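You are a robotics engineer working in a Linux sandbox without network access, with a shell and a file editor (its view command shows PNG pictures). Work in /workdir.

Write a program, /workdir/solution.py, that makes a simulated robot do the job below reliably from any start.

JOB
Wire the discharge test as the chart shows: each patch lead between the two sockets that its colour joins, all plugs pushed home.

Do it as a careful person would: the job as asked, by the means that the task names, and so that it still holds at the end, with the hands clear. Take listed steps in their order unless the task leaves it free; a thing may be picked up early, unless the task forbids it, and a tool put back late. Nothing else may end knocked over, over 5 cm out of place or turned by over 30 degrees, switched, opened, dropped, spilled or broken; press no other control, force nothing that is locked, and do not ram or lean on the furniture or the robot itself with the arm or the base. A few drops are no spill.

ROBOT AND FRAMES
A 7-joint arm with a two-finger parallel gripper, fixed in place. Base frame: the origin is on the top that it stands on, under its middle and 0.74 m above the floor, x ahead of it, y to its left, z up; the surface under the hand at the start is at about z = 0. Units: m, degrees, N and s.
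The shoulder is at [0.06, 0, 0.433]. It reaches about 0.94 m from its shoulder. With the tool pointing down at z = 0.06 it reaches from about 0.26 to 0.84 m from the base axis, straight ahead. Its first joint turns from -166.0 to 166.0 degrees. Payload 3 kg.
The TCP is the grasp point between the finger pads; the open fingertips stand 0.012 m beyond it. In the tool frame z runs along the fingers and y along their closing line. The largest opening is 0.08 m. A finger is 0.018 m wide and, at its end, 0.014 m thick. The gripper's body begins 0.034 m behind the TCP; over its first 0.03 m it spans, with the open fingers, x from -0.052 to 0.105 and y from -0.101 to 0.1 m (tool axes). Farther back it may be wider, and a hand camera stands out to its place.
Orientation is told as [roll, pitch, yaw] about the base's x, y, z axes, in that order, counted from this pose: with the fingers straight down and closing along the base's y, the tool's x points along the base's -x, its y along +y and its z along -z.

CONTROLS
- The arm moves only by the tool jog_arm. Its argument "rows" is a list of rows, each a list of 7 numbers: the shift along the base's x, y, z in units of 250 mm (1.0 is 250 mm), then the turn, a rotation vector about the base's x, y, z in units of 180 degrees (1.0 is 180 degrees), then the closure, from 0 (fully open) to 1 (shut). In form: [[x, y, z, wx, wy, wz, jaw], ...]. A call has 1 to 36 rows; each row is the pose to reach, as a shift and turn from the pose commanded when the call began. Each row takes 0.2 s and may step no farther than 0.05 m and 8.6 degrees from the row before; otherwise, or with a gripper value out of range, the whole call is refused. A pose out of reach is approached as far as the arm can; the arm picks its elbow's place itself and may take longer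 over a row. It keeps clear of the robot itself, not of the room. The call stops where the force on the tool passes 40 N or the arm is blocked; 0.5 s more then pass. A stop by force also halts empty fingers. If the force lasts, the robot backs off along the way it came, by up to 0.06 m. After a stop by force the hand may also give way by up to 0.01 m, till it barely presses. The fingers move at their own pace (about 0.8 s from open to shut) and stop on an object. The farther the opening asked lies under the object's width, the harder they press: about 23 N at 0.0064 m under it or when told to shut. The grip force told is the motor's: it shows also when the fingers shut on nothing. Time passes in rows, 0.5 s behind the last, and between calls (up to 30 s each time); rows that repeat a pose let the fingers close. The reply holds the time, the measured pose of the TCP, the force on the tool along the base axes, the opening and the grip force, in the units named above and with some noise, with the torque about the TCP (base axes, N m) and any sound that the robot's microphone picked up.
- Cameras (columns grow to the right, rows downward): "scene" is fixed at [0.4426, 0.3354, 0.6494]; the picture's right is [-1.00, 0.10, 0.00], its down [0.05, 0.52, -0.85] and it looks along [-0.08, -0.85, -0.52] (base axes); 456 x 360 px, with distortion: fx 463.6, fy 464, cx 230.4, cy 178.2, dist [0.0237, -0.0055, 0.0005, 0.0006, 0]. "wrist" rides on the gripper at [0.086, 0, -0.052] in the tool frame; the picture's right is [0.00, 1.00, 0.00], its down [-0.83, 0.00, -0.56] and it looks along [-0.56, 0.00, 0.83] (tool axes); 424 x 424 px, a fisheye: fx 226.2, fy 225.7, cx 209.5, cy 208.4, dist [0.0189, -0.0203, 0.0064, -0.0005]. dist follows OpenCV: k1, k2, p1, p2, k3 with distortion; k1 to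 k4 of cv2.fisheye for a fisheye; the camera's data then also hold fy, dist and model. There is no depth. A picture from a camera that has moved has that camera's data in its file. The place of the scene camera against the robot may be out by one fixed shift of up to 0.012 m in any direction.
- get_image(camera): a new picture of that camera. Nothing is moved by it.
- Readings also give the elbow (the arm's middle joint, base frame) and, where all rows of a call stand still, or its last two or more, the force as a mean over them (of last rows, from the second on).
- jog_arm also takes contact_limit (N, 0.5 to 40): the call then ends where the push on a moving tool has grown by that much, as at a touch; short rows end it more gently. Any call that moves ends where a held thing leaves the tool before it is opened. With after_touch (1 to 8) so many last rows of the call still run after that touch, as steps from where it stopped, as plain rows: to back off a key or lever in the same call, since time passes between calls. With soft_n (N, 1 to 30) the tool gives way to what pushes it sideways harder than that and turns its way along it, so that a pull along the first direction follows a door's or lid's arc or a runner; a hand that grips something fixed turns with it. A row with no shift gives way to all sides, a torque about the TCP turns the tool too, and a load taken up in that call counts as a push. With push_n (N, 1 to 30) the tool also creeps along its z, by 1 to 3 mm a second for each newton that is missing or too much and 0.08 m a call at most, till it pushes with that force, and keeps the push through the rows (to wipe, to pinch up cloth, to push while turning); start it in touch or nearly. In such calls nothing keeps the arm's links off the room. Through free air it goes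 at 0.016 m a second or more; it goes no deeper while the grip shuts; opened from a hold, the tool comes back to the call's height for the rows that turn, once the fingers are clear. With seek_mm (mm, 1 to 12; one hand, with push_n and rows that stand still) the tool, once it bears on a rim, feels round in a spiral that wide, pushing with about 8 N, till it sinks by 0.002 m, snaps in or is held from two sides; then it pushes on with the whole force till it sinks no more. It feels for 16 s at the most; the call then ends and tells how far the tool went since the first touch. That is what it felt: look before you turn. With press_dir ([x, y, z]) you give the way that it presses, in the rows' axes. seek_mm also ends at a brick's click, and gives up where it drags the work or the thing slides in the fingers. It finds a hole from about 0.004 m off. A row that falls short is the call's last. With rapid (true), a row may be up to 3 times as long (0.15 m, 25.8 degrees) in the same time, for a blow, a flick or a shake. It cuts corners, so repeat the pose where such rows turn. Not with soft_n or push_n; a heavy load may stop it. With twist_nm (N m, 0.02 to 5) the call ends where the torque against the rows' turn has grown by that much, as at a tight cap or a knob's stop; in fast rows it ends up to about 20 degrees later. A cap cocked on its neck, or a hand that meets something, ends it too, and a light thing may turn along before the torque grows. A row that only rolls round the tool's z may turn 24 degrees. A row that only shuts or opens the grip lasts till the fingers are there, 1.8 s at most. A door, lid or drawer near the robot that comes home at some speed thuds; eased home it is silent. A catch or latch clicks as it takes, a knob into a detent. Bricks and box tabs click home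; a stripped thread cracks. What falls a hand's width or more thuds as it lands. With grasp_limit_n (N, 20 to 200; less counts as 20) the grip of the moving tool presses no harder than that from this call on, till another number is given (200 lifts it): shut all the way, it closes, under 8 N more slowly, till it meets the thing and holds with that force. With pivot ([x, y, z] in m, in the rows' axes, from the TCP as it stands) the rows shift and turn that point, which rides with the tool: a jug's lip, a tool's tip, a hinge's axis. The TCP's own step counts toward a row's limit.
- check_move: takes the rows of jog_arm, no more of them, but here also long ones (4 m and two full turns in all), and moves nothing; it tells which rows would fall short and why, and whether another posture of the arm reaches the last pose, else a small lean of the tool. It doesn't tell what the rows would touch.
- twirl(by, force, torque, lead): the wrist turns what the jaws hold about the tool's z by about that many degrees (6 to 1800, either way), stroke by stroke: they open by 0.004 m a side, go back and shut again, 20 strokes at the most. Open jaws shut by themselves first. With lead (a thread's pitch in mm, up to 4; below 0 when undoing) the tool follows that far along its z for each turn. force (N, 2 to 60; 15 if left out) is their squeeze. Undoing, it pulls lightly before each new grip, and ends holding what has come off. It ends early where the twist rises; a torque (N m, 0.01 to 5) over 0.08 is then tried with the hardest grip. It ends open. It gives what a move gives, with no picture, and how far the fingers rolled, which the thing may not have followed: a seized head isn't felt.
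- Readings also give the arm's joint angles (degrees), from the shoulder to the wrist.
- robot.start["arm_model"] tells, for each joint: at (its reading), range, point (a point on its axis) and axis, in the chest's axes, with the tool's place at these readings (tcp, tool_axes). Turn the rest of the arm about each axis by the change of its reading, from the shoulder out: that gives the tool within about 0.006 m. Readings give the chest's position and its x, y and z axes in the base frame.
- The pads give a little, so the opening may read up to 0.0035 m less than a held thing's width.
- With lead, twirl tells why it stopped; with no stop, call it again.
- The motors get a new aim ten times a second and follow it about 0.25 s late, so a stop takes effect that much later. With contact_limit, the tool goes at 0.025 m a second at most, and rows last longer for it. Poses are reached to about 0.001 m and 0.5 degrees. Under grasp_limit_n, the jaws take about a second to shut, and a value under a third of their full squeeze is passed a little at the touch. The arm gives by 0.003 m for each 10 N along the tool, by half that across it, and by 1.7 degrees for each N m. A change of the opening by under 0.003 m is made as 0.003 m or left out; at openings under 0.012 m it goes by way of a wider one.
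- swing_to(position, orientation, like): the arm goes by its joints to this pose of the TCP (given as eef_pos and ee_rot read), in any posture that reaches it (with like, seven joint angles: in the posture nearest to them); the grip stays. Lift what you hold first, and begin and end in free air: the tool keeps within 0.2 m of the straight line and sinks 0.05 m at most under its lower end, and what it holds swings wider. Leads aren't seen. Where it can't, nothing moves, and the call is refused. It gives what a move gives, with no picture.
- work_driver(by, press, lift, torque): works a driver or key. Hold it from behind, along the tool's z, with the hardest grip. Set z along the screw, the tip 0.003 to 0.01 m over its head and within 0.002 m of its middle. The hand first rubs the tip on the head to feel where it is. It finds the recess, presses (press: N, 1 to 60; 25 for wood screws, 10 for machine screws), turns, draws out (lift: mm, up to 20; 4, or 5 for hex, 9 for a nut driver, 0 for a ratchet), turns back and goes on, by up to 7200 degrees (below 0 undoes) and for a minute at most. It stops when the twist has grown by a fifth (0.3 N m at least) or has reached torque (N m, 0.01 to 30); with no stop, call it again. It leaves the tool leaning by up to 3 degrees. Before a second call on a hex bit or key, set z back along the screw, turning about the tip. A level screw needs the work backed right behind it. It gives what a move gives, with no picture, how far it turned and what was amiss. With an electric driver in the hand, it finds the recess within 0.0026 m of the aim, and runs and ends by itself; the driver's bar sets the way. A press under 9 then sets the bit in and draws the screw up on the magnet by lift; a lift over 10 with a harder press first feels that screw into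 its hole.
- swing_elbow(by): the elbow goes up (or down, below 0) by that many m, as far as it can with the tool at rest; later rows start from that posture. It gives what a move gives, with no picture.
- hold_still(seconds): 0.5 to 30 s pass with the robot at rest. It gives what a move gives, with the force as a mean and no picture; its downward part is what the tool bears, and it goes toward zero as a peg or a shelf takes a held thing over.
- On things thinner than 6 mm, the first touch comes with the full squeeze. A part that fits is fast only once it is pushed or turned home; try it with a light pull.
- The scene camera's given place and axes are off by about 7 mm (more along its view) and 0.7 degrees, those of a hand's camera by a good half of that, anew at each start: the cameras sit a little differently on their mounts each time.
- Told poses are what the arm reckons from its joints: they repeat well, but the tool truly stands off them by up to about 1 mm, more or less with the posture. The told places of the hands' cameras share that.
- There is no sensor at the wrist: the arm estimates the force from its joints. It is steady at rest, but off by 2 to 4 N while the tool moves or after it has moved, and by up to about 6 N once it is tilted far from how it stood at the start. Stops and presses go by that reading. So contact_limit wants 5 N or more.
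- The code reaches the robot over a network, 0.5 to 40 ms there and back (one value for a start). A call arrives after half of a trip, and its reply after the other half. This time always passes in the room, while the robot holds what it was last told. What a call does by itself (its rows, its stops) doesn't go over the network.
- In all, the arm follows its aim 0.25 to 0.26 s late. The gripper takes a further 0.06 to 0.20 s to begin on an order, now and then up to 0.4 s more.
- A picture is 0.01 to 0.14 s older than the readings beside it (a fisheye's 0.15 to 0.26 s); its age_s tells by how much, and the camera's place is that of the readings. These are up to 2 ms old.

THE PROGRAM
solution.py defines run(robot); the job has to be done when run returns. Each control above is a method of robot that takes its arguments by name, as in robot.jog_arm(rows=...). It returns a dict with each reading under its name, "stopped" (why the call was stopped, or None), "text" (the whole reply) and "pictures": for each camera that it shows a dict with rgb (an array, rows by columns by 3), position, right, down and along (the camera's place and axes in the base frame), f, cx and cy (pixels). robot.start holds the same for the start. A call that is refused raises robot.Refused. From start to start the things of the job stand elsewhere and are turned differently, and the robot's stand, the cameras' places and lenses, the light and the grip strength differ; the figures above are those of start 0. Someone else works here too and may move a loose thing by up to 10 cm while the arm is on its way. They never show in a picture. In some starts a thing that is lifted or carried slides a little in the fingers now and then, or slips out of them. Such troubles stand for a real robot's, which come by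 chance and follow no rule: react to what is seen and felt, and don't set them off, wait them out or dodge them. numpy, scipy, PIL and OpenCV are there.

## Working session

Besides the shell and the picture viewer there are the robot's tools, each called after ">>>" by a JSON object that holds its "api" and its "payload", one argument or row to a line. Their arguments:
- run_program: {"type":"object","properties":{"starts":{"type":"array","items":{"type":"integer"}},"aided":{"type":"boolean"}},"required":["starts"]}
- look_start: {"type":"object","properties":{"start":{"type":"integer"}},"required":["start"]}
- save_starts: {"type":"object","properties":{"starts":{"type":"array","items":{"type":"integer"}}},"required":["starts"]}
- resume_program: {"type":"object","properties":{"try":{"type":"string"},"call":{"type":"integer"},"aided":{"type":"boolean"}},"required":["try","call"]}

Start 0 reads:
t: 0.0
eef_pos: [0.1665, -0.3912, 0.3591]
ee_rot: [-0.1, 0.0, 0.1]
force: [0.0, 0.0, 0.0]
moment: [0.0, 0.0, 0.0]
grip_width: 0.08
grip_force: 0.2
joint angles: [-74.3, -19.0, -0.5, 150.6, -0.2, 48.4, -74.8]
elbow: [0.053, 0.024, 0.7588]
chest position: [-0.0002, -0.0001, 0.4331]
chest axes: [[1.0, 0.0, 0.0], [0.0, 1.0, 0.0], [0.0, 0.0, 1.0]]
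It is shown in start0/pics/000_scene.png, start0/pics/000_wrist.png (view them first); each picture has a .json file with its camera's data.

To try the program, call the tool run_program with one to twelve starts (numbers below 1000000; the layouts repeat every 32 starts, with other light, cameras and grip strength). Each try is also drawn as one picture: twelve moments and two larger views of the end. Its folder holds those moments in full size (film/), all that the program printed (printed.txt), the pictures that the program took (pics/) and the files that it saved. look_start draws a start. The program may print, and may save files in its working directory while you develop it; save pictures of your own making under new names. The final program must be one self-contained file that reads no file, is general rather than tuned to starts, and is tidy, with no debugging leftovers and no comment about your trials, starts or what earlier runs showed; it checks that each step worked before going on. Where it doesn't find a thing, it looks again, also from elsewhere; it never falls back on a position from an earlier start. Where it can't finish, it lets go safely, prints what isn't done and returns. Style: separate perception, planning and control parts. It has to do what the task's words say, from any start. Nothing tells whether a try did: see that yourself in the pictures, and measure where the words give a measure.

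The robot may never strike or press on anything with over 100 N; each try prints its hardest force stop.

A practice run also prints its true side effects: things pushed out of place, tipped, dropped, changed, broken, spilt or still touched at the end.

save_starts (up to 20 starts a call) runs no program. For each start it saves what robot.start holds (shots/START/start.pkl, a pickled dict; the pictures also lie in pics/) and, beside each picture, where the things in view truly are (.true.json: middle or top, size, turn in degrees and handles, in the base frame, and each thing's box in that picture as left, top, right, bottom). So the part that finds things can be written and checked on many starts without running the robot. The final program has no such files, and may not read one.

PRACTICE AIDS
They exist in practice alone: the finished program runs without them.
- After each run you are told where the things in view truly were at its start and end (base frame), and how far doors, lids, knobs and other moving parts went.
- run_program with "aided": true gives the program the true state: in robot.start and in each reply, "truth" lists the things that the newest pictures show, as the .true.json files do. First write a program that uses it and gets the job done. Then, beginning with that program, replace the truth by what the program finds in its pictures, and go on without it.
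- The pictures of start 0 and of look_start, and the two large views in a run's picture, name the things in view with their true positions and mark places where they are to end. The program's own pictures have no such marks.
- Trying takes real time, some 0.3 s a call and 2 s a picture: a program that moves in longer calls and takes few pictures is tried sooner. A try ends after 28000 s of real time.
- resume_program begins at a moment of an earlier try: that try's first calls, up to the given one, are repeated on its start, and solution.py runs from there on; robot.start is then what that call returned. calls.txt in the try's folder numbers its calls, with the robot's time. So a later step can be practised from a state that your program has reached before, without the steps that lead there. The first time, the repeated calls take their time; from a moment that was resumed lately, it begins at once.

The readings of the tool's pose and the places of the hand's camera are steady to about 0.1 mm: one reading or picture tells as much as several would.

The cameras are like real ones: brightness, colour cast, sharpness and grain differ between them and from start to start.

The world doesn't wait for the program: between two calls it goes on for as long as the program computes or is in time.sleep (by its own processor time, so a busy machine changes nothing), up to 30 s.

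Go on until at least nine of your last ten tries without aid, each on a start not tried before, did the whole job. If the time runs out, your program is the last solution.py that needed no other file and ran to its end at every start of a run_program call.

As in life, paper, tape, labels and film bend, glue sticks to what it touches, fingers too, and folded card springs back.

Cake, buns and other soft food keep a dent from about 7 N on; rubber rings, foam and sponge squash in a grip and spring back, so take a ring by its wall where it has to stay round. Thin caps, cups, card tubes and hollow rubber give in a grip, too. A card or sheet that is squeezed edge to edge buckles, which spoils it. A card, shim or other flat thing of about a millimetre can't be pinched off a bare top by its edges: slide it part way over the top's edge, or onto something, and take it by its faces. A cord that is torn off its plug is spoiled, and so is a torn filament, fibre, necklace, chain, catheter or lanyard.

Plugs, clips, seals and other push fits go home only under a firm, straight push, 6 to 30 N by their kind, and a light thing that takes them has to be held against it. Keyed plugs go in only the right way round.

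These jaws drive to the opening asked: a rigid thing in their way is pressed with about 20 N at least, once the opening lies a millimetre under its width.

```bash
cd /workdir; ls -laR . | head -50; cat start0/pics/*.json; nproc; free -g; python3 -c "import cv2, numpy, scipy; print(cv2.__version__, numpy.__version__, scipy.__version__)"; pip list 2>/dev/null
```

```text
.:
total 16
drwxr-xr-x  4 agent agent 4096 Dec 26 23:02 .
drwxr-xr-x 22 root  root  4096 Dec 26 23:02 ..
drwxr-xr-x  2 agent agent 4096 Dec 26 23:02 pics
drwxr-xr-x  3 agent agent 4096 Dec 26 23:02 start0

./pics:
total 8
drwxr-xr-x 2 agent agent 4096 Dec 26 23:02 .
drwxr-xr-x 4 agent agent 4096 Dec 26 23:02 ..

./start0:
total 12
drwxr-xr-x 3 agent agent 4096 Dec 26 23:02 .
drwxr-xr-x 4 agent agent 4096 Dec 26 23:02 ..
drwxr-xr-x 2 agent agent 4096 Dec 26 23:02 pics

./start0/pics:
total 540
drwxr-xr-x 2 agent agent   4096 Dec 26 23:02 .
drwxr-xr-x 3 agent agent   4096 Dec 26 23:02 ..
-rw-r--r-- 1 agent agent    275 Jan  1  1970 000_scene.json
-rw-r--r-- 1 agent agent 262881 Jan  1  1970 000_scene.png
-rw-r--r-- 1 agent agent    273 Jan  1  1970 000_wrist.json
-rw-r--r-- 1 agent agent 267714 Jan  1  1970 000_wrist.png
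{"position": [0.4426, 0.3354, 0.6494], "right": [-0.9952, 0.0979, 0.0], "down": [0.0513, 0.5214, -0.8518], "along": [-0.0834, -0.8477, -0.5239], "f": 463.6, "cx": 230.4, "cy": 178.2, "fy": 464.0, "dist": [0.0237, -0.0055, 0.0005, 0.0006, 0], "model": "radial", "age_s": 0.05}{"position": [0.0813, -0.3914, 0.4115], "right": [-0.0024, 1.0, -0.0018], "down": [0.8263, 0.003, 0.5632], "along": [0.5632, -0.0001, -0.8263], "f": 226.2, "cx": 209.5, "cy": 208.4, "fy": 225.7, "dist": [0.0189, -0.0203, 0.0064, -0.0005], "model": "fisheye", "age_s": 0.23}2
               total        used        free      shared  buff/cache   available
Mem:               3           0           3           0           0           3
Swap:              0           0           0
4.12.0 2.3.5 1.16.1
```

View /workdir/start0/pics/000_scene.png

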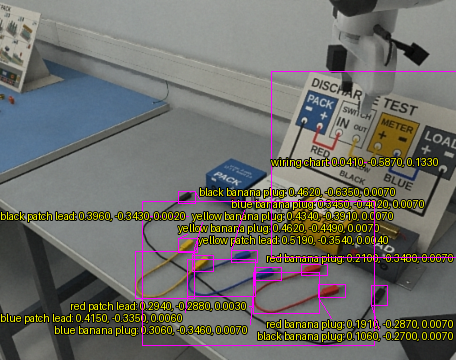

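View /workdir/start0/pics/000_wrist.png

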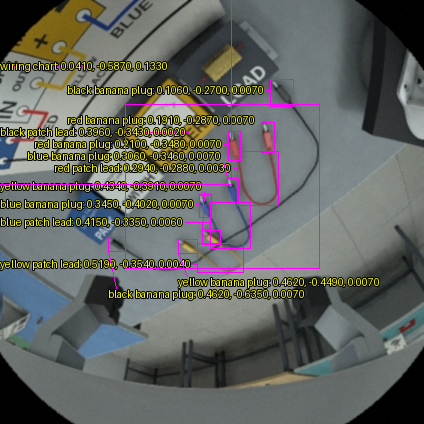

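>>> {"api": "save_starts", "payload": {
  "starts": [0,1,2,3,4,5,6,7,8,9,10,11,12,13,14,15]
}}

```text
shots/0: start.pkl, pics/000_scene.true.json, pics/000_wrist.true.json
shots/1: start.pkl, pics/000_scene.true.json, pics/000_wrist.true.json
shots/2: start.pkl, pics/000_scene.true.json, pics/000_wrist.true.json
shots/3: start.pkl, pics/000_scene.true.json, pics/000_wrist.true.json
shots/4: start.pkl, pics/000_scene.true.json, pics/000_wrist.true.json
shots/5: start.pkl, pics/000_scene.true.json, pics/000_wrist.true.json
shots/6: start.pkl, pics/000_scene.true.json, pics/000_wrist.true.json
shots/7: start.pkl, pics/000_scene.true.json, pics/000_wrist.true.json
shots/8: start.pkl, pics/000_scene.true.json, pics/000_wrist.true.json
shots/9: start.pkl, pics/000_scene.true.json, pics/000_wrist.true.json
shots/10: start.pkl, pics/000_scene.true.json, pics/000_wrist.true.json
shots/11: start.pkl, pics/000_scene.true.json, pics/000_wrist.true.json
shots/12: start.pkl, pics/000_scene.true.json, pics/000_wrist.true.json
shots/13: start.pkl, pics/000_scene.true.json, pics/000_wrist.true.json
shots/14: start.pkl, pics/000_scene.true.json, pics/000_wrist.true.json
shots/15: start.pkl, pics/000_scene.true.json, pics/000_wrist.true.json
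```

>>> {"api": "look_start", "payload": {
  "start": 1
}}

```text
t: 0.0
eef_pos: [0.4422, 0.1523, 0.3464]
ee_rot: [0.0, 0.0, 0.0]
force: [0.0, 0.0, 0.0]
moment: [0.0, 0.0, 0.0]
grip_width: 0.0799
grip_force: 0.0
joint angles: [20.7, -16.5, 1.0, 150.3, 0.4, 46.2, 21.3]
elbow: [0.0491, -0.002, 0.7591]
chest position: [-0.0001, -0.0003, 0.433]
chest axes: [[1.0, 0.0002, 0.0], [-0.0002, 1.0, 0.0], [0.0, 0.0, 1.0]]
pictures: runs/002_start1/pics/000_scene.png, runs/002_start1/pics/000_wrist.png
```

```bash
cd /workdir; ls shots/0 shots/0/pics; cat shots/0/pics/000_scene.true.json; echo; cat shots/0/pics/000_wrist.true.json; python3 -c "
import pickle
d=pickle.load(open('shots/0/start.pkl','rb'))
for k,v in d.items():
    if k=='pictures':
        for c,p in v.items(): print(c,{a:(b if a!='rgb' else b.shape) for a,b in p.items()})
    else: print(k,v)
"; python3 -m pip list 2>/dev/null; python3 --version; which gcc g++ cc; python3 -c "import torch" ; python3 -c "import sklearn"; python3 -c "import matplotlib"; python3 -c "import mujoco"; python3 -c "import numba"
```

```text
shots/0:
pics
start.pkl

shots/0/pics:
000_scene.json
000_scene.png
000_scene.true.json
000_wrist.json
000_wrist.png
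000_wrist.true.json
{"time_s": 0.0, "things": [{"name": "red patch lead", "centre": [0.294, -0.288, 0.003], "corners": [[0.24, -0.338, 0.007], [0.343, -0.294, 0.002], [0.329, -0.251, 0.002], [0.221, -0.277, 0.007]], "top_z": 0.007, "box": [253, 272, 319, 313]}, {"name": "red banana plug", "centre": [0.21, -0.348, 0.007], "size": [0.013, 0.013, 0.05], "yaw": 107.0, "tilt": 90, "foot_top_z": [0.0, 0.013], "box": [301, 264, 327, 275]}, {"name": "red banana plug", "centre": [0.191, -0.287, 0.007], "size": [0.013, 0.013, 0.05], "yaw": 107.0, "tilt": 90, "foot_top_z": [0.0, 0.013], "box": [318, 284, 345, 297]}, {"name": "yellow patch lead", "centre": [0.519, -0.354, 0.004], "corners": [[0.484, -0.425, 0.007], [0.568, -0.34, 0.002], [0.538, -0.306, 0.002], [0.456, -0.368, 0.007]], "top_z": 0.007, "box": [135, 251, 194, 298]}, {"name": "yellow banana plug", "centre": [0.462, -0.449, 0.007], "size": [0.013, 0.013, 0.05], "yaw": 138.0, "tilt": 89, "foot_top_z": [0.0, 0.014], "box": [178, 238, 197, 252]}, {"name": "yellow banana plug", "centre": [0.434, -0.391, 0.007], "size": [0.013, 0.013, 0.05], "yaw": 136.0, "tilt": 90, "foot_top_z": [0.0, 0.013], "box": [192, 255, 213, 271]}, {"name": "blue patch lead", "centre": [0.415, -0.335, 0.006], "corners": [[0.374, -0.39, 0.007], [0.465, -0.339, 0.007], [0.447, -0.298, 0.008], [0.336, -0.335, 0.007]], "top_z": 0.008, "box": [187, 259, 255, 296]}, {"name": "blue banana plug", "centre": [0.345, -0.402, 0.007], "size": [0.013, 0.013, 0.05], "yaw": 112.0, "tilt": 90, "foot_top_z": [0.0, 0.013], "box": [231, 250, 257, 262]}, {"name": "blue banana plug", "centre": [0.306, -0.346, 0.007], "size": [0.013, 0.013, 0.05], "yaw": 109.0, "tilt": 90, "foot_top_z": [0.0, 0.013], "box": [254, 267, 281, 280]}, {"name": "black patch lead", "centre": [0.396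, -0.343, 0.002], "corners": [[0.129, -0.248, 0.007], [0.485, -0.612, 0.007], [0.566, -0.513, 0.002], [0.24, -0.171, 0.002]], "top_z": 0.007, "box": [142, 201, 374, 345]}, {"name": "black banana plug", "centre": [0.106, -0.27, 0.007], "size": [0.013, 0.013, 0.05], "yaw": 134.0, "tilt": 90, "foot_top_z": [0.0, 0.013], "box": [371, 285, 387, 305]}, {"name": "black banana plug", "centre": [0.462, -0.635, 0.007], "size": [0.013, 0.013, 0.05], "yaw": 134.0, "tilt": 90, "foot_top_z": [0.0, 0.013], "box": [178, 191, 195, 203]}, {"name": "wiring chart", "centre": [0.041, -0.587, 0.133], "size": [0.42, 0.193, 0.265], "yaw": 131.0, "tilt": 0, "foot_top_z": [0.0, 0.265], "box": [271, 71, 463, 257]}]}
{"time_s": 0.0, "things": [{"name": "red patch lead", "centre": [0.294, -0.288, 0.003], "corners": [[0.24, -0.338, 0.007], [0.343, -0.294, 0.002], [0.329, -0.251, 0.002], [0.221, -0.277, 0.007]], "top_z": 0.007, "box": [237, 151, 278, 205]}, {"name": "red banana plug", "centre": [0.21, -0.348, 0.007], "size": [0.013, 0.013, 0.05], "yaw": 107.0, "tilt": 90, "foot_top_z": [0.0, 0.013], "box": [228, 131, 240, 160]}, {"name": "red banana plug", "centre": [0.191, -0.287, 0.007], "size": [0.013, 0.013, 0.05], "yaw": 107.0, "tilt": 90, "foot_top_z": [0.0, 0.013], "box": [261, 122, 274, 152]}, {"name": "yellow patch lead", "centre": [0.519, -0.354, 0.004], "corners": [[0.484, -0.425, 0.007], [0.568, -0.34, 0.002], [0.538, -0.306, 0.002], [0.456, -0.368, 0.007]], "top_z": 0.007, "box": [197, 243, 243, 272]}, {"name": "yellow banana plug", "centre": [0.462, -0.449, 0.007], "size": [0.013, 0.013, 0.05], "yaw": 138.0, "tilt": 89, "foot_top_z": [0.0, 0.014], "box": [178, 239, 197, 253]}, {"name": "yellow banana plug", "centre": [0.434, -0.391, 0.007], "size": [0.013, 0.013, 0.05], "yaw": 136.0, "tilt":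 90, "foot_top_z": [0.0, 0.013], "box": [202, 230, 220, 244]}, {"name": "blue patch lead", "centre": [0.415, -0.335, 0.006], "corners": [[0.374, -0.39, 0.007], [0.465, -0.339, 0.007], [0.447, -0.298, 0.008], [0.336, -0.335, 0.007]], "top_z": 0.008, "box": [210, 202, 250, 248]}, {"name": "blue banana plug", "centre": [0.345, -0.402, 0.007], "size": [0.013, 0.013, 0.05], "yaw": 112.0, "tilt": 90, "foot_top_z": [0.0, 0.013], "box": [199, 194, 211, 217]}, {"name": "blue banana plug", "centre": [0.306, -0.346, 0.007], "size": [0.013, 0.013, 0.05], "yaw": 109.0, "tilt": 90, "foot_top_z": [0.0, 0.013], "box": [227, 178, 238, 202]}, {"name": "black patch lead", "centre": [0.396, -0.343, 0.002], "corners": [[0.129, -0.248, 0.007], [0.485, -0.612, 0.007], [0.566, -0.513, 0.002], [0.24, -0.171, 0.002]], "top_z": 0.007, "box": [125, 104, 319, 268]}, {"name": "black banana plug", "centre": [0.106, -0.27, 0.007], "size": [0.013, 0.013, 0.05], "yaw": 134.0, "tilt": 90, "foot_top_z": [0.0, 0.013], "box": [270, 79, 293, 106]}, {"name": "black banana plug", "centre": [0.462, -0.635, 0.007], "size": [0.013, 0.013, 0.05], "yaw": 134.0, "tilt": 90, "foot_top_z": [0.0, 0.013], "box": [108, 237, 125, 251]}, {"name": "wiring chart", "centre": [0.041, -0.587, 0.133], "size": [0.42, 0.193, 0.265], "yaw": 131.0, "tilt": 0, "foot_top_z": [0.0, 0.265], "box": [-47, -48, 231, 184]}]}stopped None
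text t: 0.0
eef_pos: [0.1665, -0.3912, 0.3591]
ee_rot: [-0.1, 0.0, 0.1]
force: [0.0, 0.0, 0.0]
moment: [0.0, 0.0, 0.0]
grip_width: 0.08
grip_force: 0.2
joint angles: [-74.3, -19.0, -0.5, 150.6, -0.2, 48.4, -74.8]
elbow: [0.053, 0.024, 0.7588]
chest position: [-0.0002, -0.0001, 0.4331]
chest axes: [[1.0, 0.0, 0.0], [0.0, 1.0, 0.0], [0.0, 0.0, 1.0]]
t 0.0
eef_pos [0.1665, -0.3912, 0.3591]
ee_rot [-0.1, 0.0, 0.1]
force [0.0, 0.0, 0.0]
moment [0.0, 0.0, 0.0]
grip_width 0.08
grip_force 0.2
joint angles [-74.3, -19.0, -0.5, 150.6, -0.2, 48.4, -74.8]
elbow [0.053, 0.024, 0.7588]
chest position [-0.0002, -0.0001, 0.4331]
chest axes [[1.0, 0.0, 0.0], [0.0, 1.0, 0.0], [0.0, 0.0, 1.0]]
scene {'position': array([0.4426, 0.3354, 0.6494]), 'right': array([-0.9952,  0.0979,  0.    ]), 'down': array([ 0.0513,  0.5214, -0.8518]), 'along': array([-0.0834, -0.8477, -0.5239]), 'f': 463.6, 'cx': 230.4, 'cy': 178.2, 'fy': 464.0, 'dist': array([ 0.0237, -0.0055,  0.0005,  0.0006,  0.    ]), 'model': 'radial', 'age_s': 0.05, 'rgb': (360, 456, 3)}
wrist {'position': array([ 0.0813, -0.3914,  0.4115]), 'right': array([-0.0024,  1.    , -0.0018]), 'down': array([0.8263, 0.003 , 0.5632]), 'along': array([ 5.632e-01, -1.000e-04, -8.263e-01]), 'f': 226.2, 'cx': 209.5, 'cy': 208.4, 'fy': 225.7, 'dist': array([ 0.0189, -0.0203,  0.0064, -0.0005]), 'model': 'fisheye', 'age_s': 0.23, 'rgb': (424, 424, 3)}
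arm_model {'at': [-74.31, -19.04, -0.47, 150.55, -0.2, 48.42, -74.76], 'range': [[-164.0, 164.0], [-99.0, 99.0], [-164.0, 164.0], [6.0, 174.0], [-164.0, 164.0], [-33.0, 179.0], [-209.0, 119.0]], 'point': [[0.06, 0.0, 0.0], [0.06, 0.0, 0.0], [0.0321, 0.0992, 0.2988], [0.0526, 0.024, 0.3257], [0.1431, -0.3061, 0.1329], [0.1431, -0.3061, 0.1329], [0.1664, -0.391, 0.026]], 'axis': [[0.0, 0.0, 1.0], [0.9627, 0.2705, 0.0], [-0.0882, 0.314, 0.9453], [0.9648, 0.263, 0.0027], [0.1987, -0.7219, -0.6629], [0.9642, 0.2653, 0.0], [0.0003, -0.001, -1.0]], 'slides': [False, False, False, False, False, False, False], 'tcp': [0.1665, -0.3911, -0.074], 'tool_axes': [[-1.0, -0.0025, -0.0003], [-0.0025, 1.0, -0.001], [0.0003, -0.001, -1.0]]}
Python 3.13.15which: no gcc in (/usr/local/sbin:/usr/local/bin:/usr/sbin:/usr/bin:/sbin:/bin)
which: no g++ in (/usr/local/sbin:/usr/local/bin:/usr/sbin:/usr/bin:/sbin:/bin)
which: no cc in (/usr/local/sbin:/usr/local/bin:/usr/sbin:/usr/bin:/sbin:/bin)
Traceback (most recent call last):
  File "<string>", line 1, in <module>
    import torch
ModuleNotFoundError: No module named 'torch'
Traceback (most recent call last):
  File "<string>", line 1, in <module>
    import sklearn
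ModuleNotFoundError: No module named 'sklearn'
Traceback (most recent call last):
  File "<string>", line 1, in <module>
    import matplotlib
ModuleNotFoundError: No module named 'matplotlib'
Traceback (most recent call last):
  File "<string>", line 1, in <module>
    import numba
ModuleNotFoundError: No module named 'numba'
```

View /workdir/runs/002_start1/pics/000_scene.png

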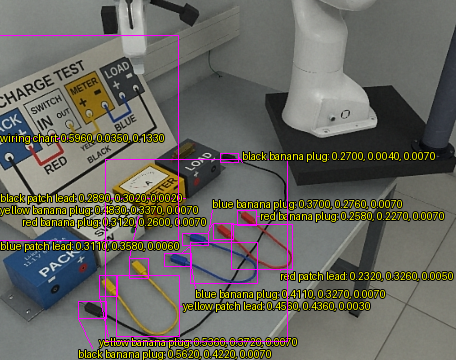

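View /workdir/runs/002_start1/pics/000_wrist.png

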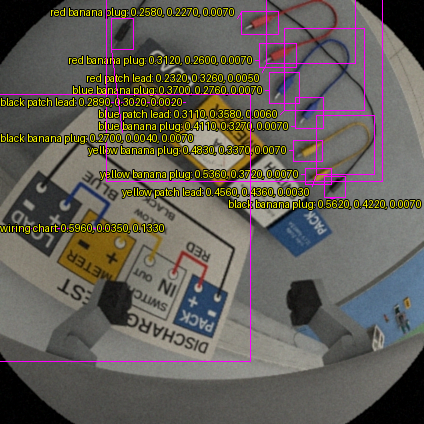

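```bash
cd /workdir; mkdir -p v; cat > mont.py <<'E'
import sys,cv2,numpy as np
def mont(files,out,cols=2,scale=1.0):
    ims=[cv2.imread(f) if isinstance(f,str) else f for f in files]
    ims=[cv2.resize(i,None,fx=scale,fy=scale,interpolation=cv2.INTER_CUBIC) for i in ims]
    h=max(i.shape[0] for i in ims);w=max(i.shape[1] for i in ims)
    rows=(len(ims)+cols-1)//cols
    M=np.zeros((rows*h,cols*w,3),np.uint8)
    for k,i in enumerate(ims):
        M[k//cols*h:k//cols*h+i.shape[0],k%cols*w:k%cols*w+i.shape[1]]=i
    cv2.imwrite(out,M)
if __name__=='__main__':
    mont(sys.argv[4:],sys.argv[1],int(sys.argv[2]),float(sys.argv[3]))
E
python3 mont.py v/a.png 4 1 shots/{0..15}/pics/000_scene.png; python3 mont.py v/b.png 4 1 shots/{0..15}/pics/000_wrist.png
```

```text
(no output)
```

View /workdir/v/a.png

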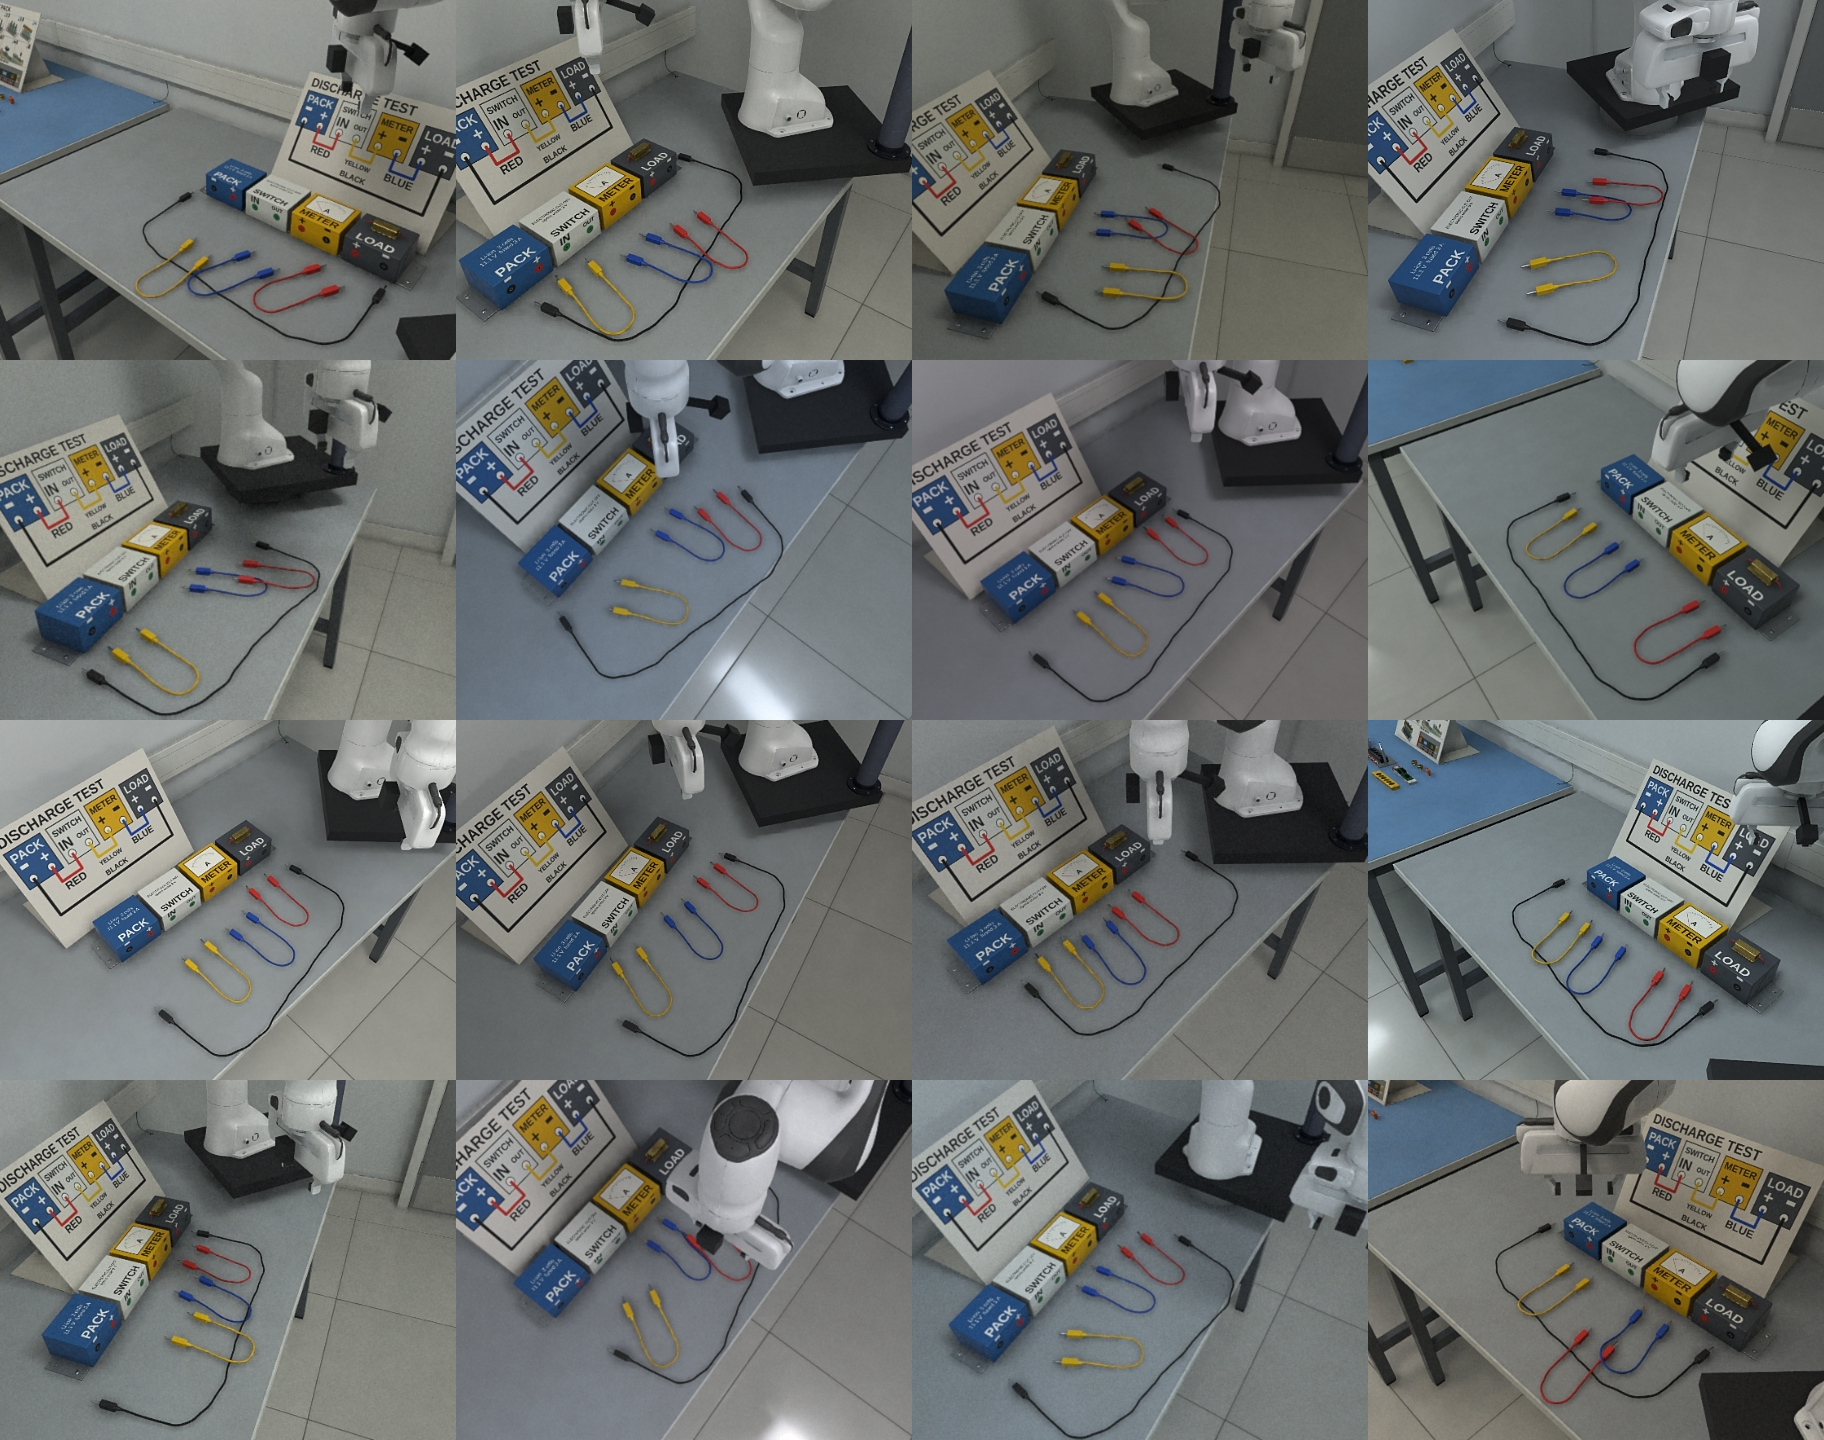

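View /workdir/v/b.png

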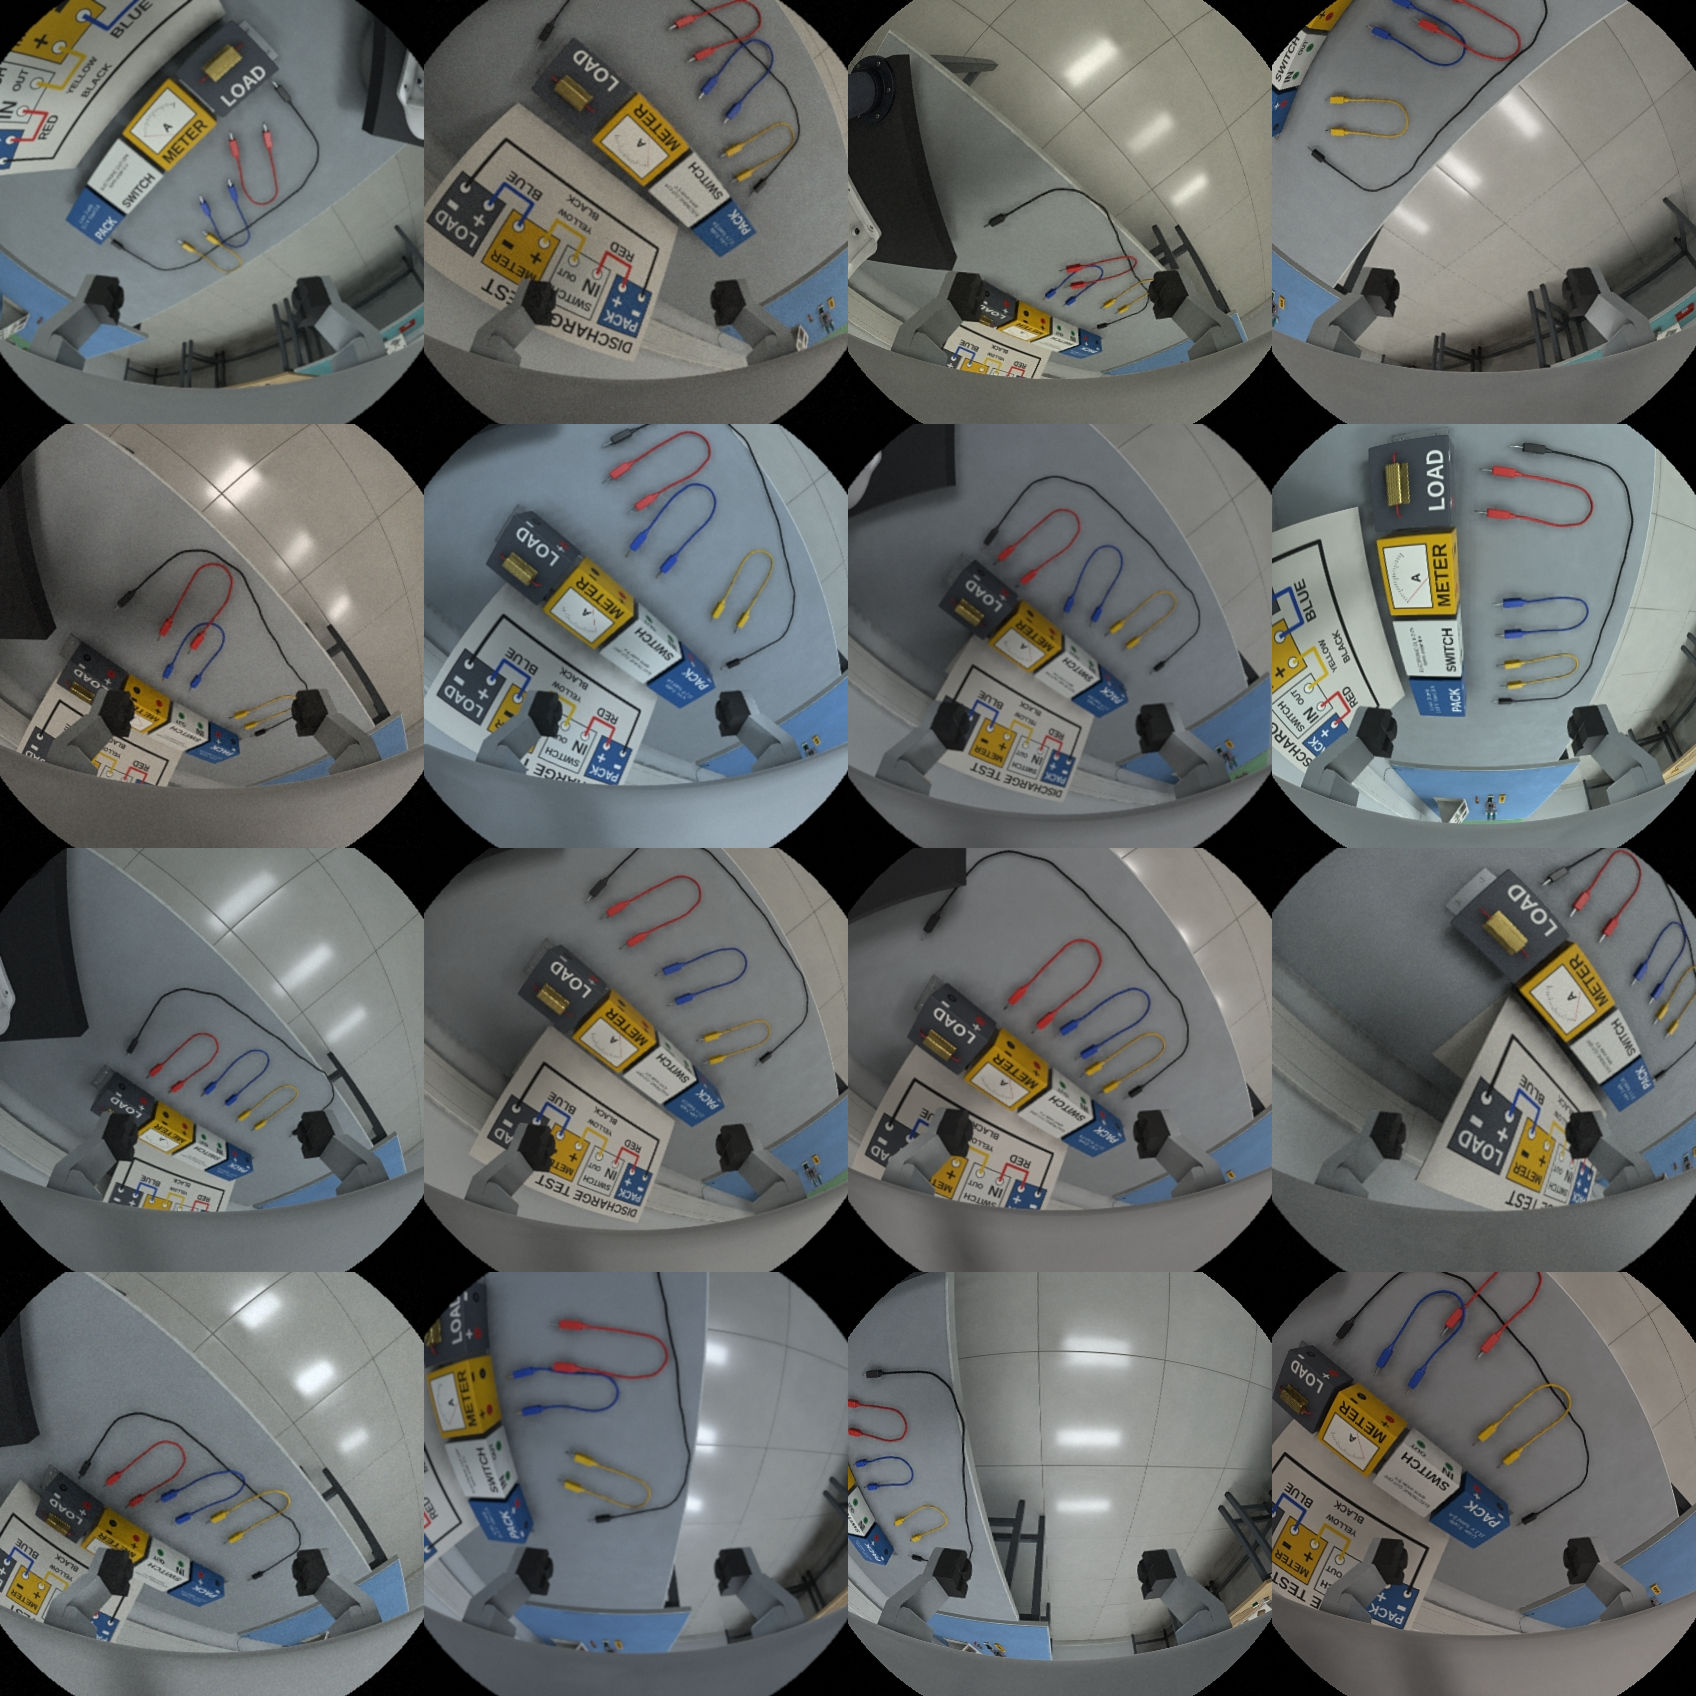

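```bash
cd /workdir; python3 - <<'E'
import cv2
a=cv2.imread('shots/10/pics/000_scene.png')[20:330,0:340]
b=cv2.imread('shots/11/pics/000_scene.png')[30:340,116:456]
from mont import mont
mont([a,b],'v/a.png',2,2.8)
E
for s in 0 1 2 3 4 5 6 7 8 9 10 11 12 13 14 15; do python3 - <<E
import json,pickle
d=pickle.load(open('shots/$s/start.pkl','rb'))
t=json.load(open('shots/$s/pics/000_scene.true.json'))['things']
print($s,d['eef_pos'],d['ee_rot'],d['pictures']['scene']['position'],[(x['centre'],x['yaw']) for x in t if 'chart' in x['name']], set(x['name'] for x in t if 'plug' not in x['name'] and 'lead' not in x['name']))
print('    ',[(x['name'][:3],x['centre'],x['yaw'],x['tilt']) for x in t if 'plug' in x['name']])
E
done
```

```text
0 [0.1665, -0.3912, 0.3591] [-0.1, 0.0, 0.1] [0.4426 0.3354 0.6494] [([0.041, -0.587, 0.133], 131.0)] {'wiring chart'}
     [('red', [0.21, -0.348, 0.007], 107.0, 90), ('red', [0.191, -0.287, 0.007], 107.0, 90), ('yel', [0.462, -0.449, 0.007], 138.0, 89), ('yel', [0.434, -0.391, 0.007], 136.0, 90), ('blu', [0.345, -0.402, 0.007], 112.0, 90), ('blu', [0.306, -0.346, 0.007], 109.0, 90), ('bla', [0.106, -0.27, 0.007], 134.0, 90), ('bla', [0.462, -0.635, 0.007], 134.0, 90)]
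1 [0.4422, 0.1523, 0.3464] [0.0, 0.0, 0.0] [0.3979 0.9826 0.7002] [([0.596, 0.035, 0.133], -132.0)] {'wiring chart'}
     [('red', [0.312, 0.26, 0.007], -147.0, 89), ('red', [0.258, 0.227, 0.007], -148.0, 89), ('yel', [0.536, 0.372, 0.007], -146.0, 90), ('yel', [0.483, 0.337, 0.007], -146.0, 90), ('blu', [0.411, 0.327, 0.007], -124.0, 90), ('blu', [0.37, 0.276, 0.007], -124.0, 90), ('bla', [0.27, 0.004, 0.007], -125.0, 90), ('bla', [0.562, 0.422, 0.007], -125.0, 90)]
2 [-0.064, 0.4056, 0.2882] [0.0, 0.0, 0.0] [0.6569 1.0564 0.6317] [] set()
     [('red', [0.307, 0.443, 0.007], -163.0, 89), ('red', [0.243, 0.43, 0.007], -164.0, 90), ('yel', [0.444, 0.591, 0.007], -127.0, 90), ('yel', [0.405, 0.54, 0.007], -126.0, 90), ('blu', [0.385, 0.432, 0.007], -125.0, 90), ('blu', [0.349, 0.38, 0.007], -126.0, 90), ('bla', [0.11, 0.28, 0.007], -149.0, 90), ('bla', [0.548, 0.541, 0.007], -150.0, 90)]
3 [0.4464, -0.1919, 0.3405] [0.0, 0.0, 0.0] [ 0.954  -0.6071  0.6958] [] set()
     [('red', [0.27, -0.281, 0.007], 147.0, 88), ('red', [0.216, -0.246, 0.007], 147.0, 90), ('yel', [0.441, -0.474, 0.007], 169.0, 90), ('yel', [0.378, -0.462, 0.007], 169.0, 90), ('blu', [0.268, -0.362, 0.007], 144.0, 90), ('blu', [0.217, -0.324, 0.007], 144.0, 90), ('bla', [0.113, -0.189, 0.007], 136.0, 90), ('bla', [0.481, -0.542, 0.007], 136.0, 90)]
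4 [0.055, 0.476, 0.2837] [0.0, 0.0, 0.0] [0.5178 1.215  0.5904] [] set()
     [('red', [0.227, 0.446, 0.007], -122.0, 89), ('red', [0.195, 0.391, 0.007], -121.0, 90), ('yel', [0.511, 0.577, 0.007], -149.0, 90), ('yel', [0.456, 0.544, 0.007], -149.0, 90), ('blu', [0.335, 0.44, 0.007], -118.0, 90), ('blu', [0.305, 0.383, 0.007], -118.0, 90), ('bla', [0.135, 0.324, 0.007], -142.0, 90), ('bla', [0.558, 0.613, 0.007], -142.0, 90)]
5 [0.3706, 0.3135, 0.32] [0.0, 0.0, 0.0] [0.3855 0.7463 0.9535] [([0.621, 0.162, 0.133], -136.0)] {'wiring chart'}
     [('red', [0.296, 0.32, 0.007], -144.0, 90), ('red', [0.244, 0.282, 0.007], -144.0, 90), ('yel', [0.511, 0.531, 0.007], -110.0, 90), ('yel', [0.49, 0.471, 0.007], -110.0, 90), ('blu', [0.401, 0.364, 0.007], -127.0, 90), ('blu', [0.363, 0.312, 0.007], -127.0, 90), ('bla', [0.185, 0.284, 0.007], -150.0, 90), ('bla', [0.627, 0.538, 0.007], -150.0, 90)]
6 [0.2662, 0.3709, 0.3752] [-0.1, 0.0, 0.0] [0.3711 1.0491 0.8267] [] set()
     [('red', [0.338, 0.309, 0.007], -141.0, 90), ('red', [0.288, 0.269, 0.007], -141.0, 90), ('yel', [0.497, 0.544, 0.007], -134.0, 90), ('yel', [0.453, 0.498, 0.007], -134.0, 90), ('blu', [0.424, 0.453, 0.007], -111.0, 90), ('blu', [0.401, 0.393, 0.007], -111.0, 90), ('bla', [0.256, 0.243, 0.007], -129.0, 90), ('bla', [0.578, 0.639, 0.007], -129.0, 90)]
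7 [0.4698, -0.1201, 0.3033] [0.1, 0.1, -0.2] [0.0831 0.3589 0.7709] [([0.591, -0.405, 0.133], -180.0)] {'wiring chart'}
     [('red', [0.411, -0.103, 0.007], 173.0, 90), ('red', [0.347, -0.096, 0.007], 173.0, 90), ('yel', [0.761, -0.056, 0.007], -171.0, 90), ('yel', [0.698, -0.066, 0.007], -171.0, 90), ('blu', [0.622, -0.07, 0.007], -175.0, 90), ('blu', [0.559, -0.076, 0.007], -175.0, 90), ('bla', [0.308, -0.053, 0.007], 178.0, 90), ('bla', [0.818, -0.074, 0.007], 178.0, 90)]
8 [0.0753, 0.4265, 0.3338] [0.0, 0.0, 0.1] [0.3456 1.0045 0.8863] [] set()
     [('red', [0.339, 0.344, 0.007], -138.0, 90), ('red', [0.292, 0.301, 0.007], -138.0, 90), ('yel', [0.483, 0.554, 0.007], -130.0, 90), ('yel', [0.441, 0.506, 0.007], -130.0, 90), ('blu', [0.384, 0.47, 0.007], -128.0, 90), ('blu', [0.345, 0.419, 0.007], -128.0, 90), ('bla', [0.232, 0.26, 0.007], -125.0, 90), ('bla', [0.526, 0.677, 0.007], -125.0, 90)]
9 [0.3767, 0.3062, 0.3604] [0.0, 0.0, 0.0] [0.531  0.9328 0.875 ] [([0.706, 0.209, 0.133], -136.0)] {'wiring chart'}
     [('red', [0.329, 0.302, 0.007], -149.0, 90), ('red', [0.274, 0.269, 0.007], -149.0, 90), ('yel', [0.578, 0.484, 0.007], -159.0, 90), ('yel', [0.518, 0.461, 0.007], -159.0, 90), ('blu', [0.438, 0.392, 0.007], -155.0, 90), ('blu', [0.379, 0.366, 0.007], -155.0, 90), ('bla', [0.237, 0.24, 0.007], -132.0, 90), ('bla', [0.576, 0.621, 0.007], -132.0, 90)]
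10 [0.2831, 0.3237, 0.2987] [0.0, 0.0, 0.1] [0.3091 0.9222 0.8088] [([0.61, 0.148, 0.133], -131.0)] {'wiring chart'}
     [('red', [0.373, 0.3, 0.007], -135.0, 90), ('red', [0.328, 0.255, 0.007], -135.0, 90), ('yel', [0.524, 0.433, 0.007], -140.0, 90), ('yel', [0.475, 0.391, 0.007], -140.0, 90), ('blu', [0.436, 0.379, 0.007], -142.0, 90), ('blu', [0.385, 0.339, 0.007], -142.0, 90), ('bla', [0.193, 0.121, 0.007], -133.0, 90), ('bla', [0.541, 0.494, 0.007], -133.0, 90)]
11 [0.4788, 0.0774, 0.3] [0.0, 0.0, 0.1] [-0.2211  0.3641  0.7349] [([0.722, 0.192, 0.133], -138.0)] {'wiring chart'}
     [('red', [0.391, 0.274, 0.007], -121.0, 90), ('red', [0.358, 0.219, 0.007], -121.0, 90), ('yel', [0.562, 0.493, 0.007], -117.0, 90), ('yel', [0.53, 0.44, 0.007], -115.0, 90), ('blu', [0.488, 0.409, 0.007], -116.0, 90), ('blu', [0.456, 0.354, 0.007], -116.0, 90), ('bla', [0.319, 0.178, 0.007], -139.0, 90), ('bla', [0.696, 0.521, 0.007], -138.0, 90)]
12 [0.1349, 0.4836, 0.2903] [0.0, 0.0, 0.0] [0.5844 1.1138 0.7499] [] set()
     [('red', [0.33, 0.328, 0.007], -145.0, 90), ('red', [0.277, 0.292, 0.007], -145.0, 90), ('yel', [0.435, 0.533, 0.007], -137.0, 90), ('yel', [0.369, 0.493, 0.007], -142.0, 89), ('blu', [0.375, 0.42, 0.007], -147.0, 90), ('blu', [0.315, 0.397, 0.007], -149.0, 90), ('bla', [0.255, 0.236, 0.007], -133.0, 90), ('bla', [0.602, 0.61, 0.007], -133.0, 90)]
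13 [0.4796, 0.073, 0.2933] [0.0, 0.0, 0.0] [0.7331 0.1929 0.9521] [] set()
     [('red', [0.419, -0.038, 0.007], 168.0, 90), ('red', [0.356, -0.025, 0.007], 168.0, 90), ('yel', [0.632, -0.051, 0.007], 154.0, 90), ('yel', [0.574, -0.022, 0.007], 154.0, 90), ('blu', [0.486, -0.102, 0.007], -175.0, 90), ('blu', [0.422, -0.107, 0.007], -175.0, 90), ('bla', [0.221, -0.102, 0.007], -168.0, 90), ('bla', [0.721, -0.001, 0.007], -168.0, 90)]
14 [0.3473, 0.3384, 0.2865] [-0.1, 0.0, 0.2] [0.979  0.3287 0.8645] [] set()
     [('red', [0.364, -0.089, 0.007], 163.0, 90), ('red', [0.303, -0.07, 0.007], 163.0, 90), ('yel', [0.672, -0.036, 0.007], -153.0, 90), ('yel', [0.615, -0.064, 0.007], -153.0, 90), ('blu', [0.506, -0.102, 0.007], -176.0, 90), ('blu', [0.442, -0.107, 0.007], -176.0, 90), ('bla', [0.262, 0.012, 0.007], 169.0, 90), ('bla', [0.763, -0.083, 0.007], 169.0, 90)]
15 [0.3865, 0.4011, 0.302] [0.0, 0.0, 0.0] [-0.2783  0.4151  0.7545] [([0.595, 0.118, 0.133], -132.0)] {'wiring chart'}
     [('red', [0.306, 0.406, 0.007], -129.0, 90), ('red', [0.266, 0.356, 0.007], -130.0, 89), ('yel', [0.497, 0.445, 0.007], -136.0, 90), ('yel', [0.451, 0.401, 0.007], -136.0, 90), ('blu', [0.356, 0.293, 0.007], -128.0, 90), ('blu', [0.317, 0.243, 0.007], -128.0, 90), ('bla', [0.253, 0.174, 0.007], -141.0, 90), ('bla', [0.649, 0.495, 0.007], -141.0, 90)]
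```

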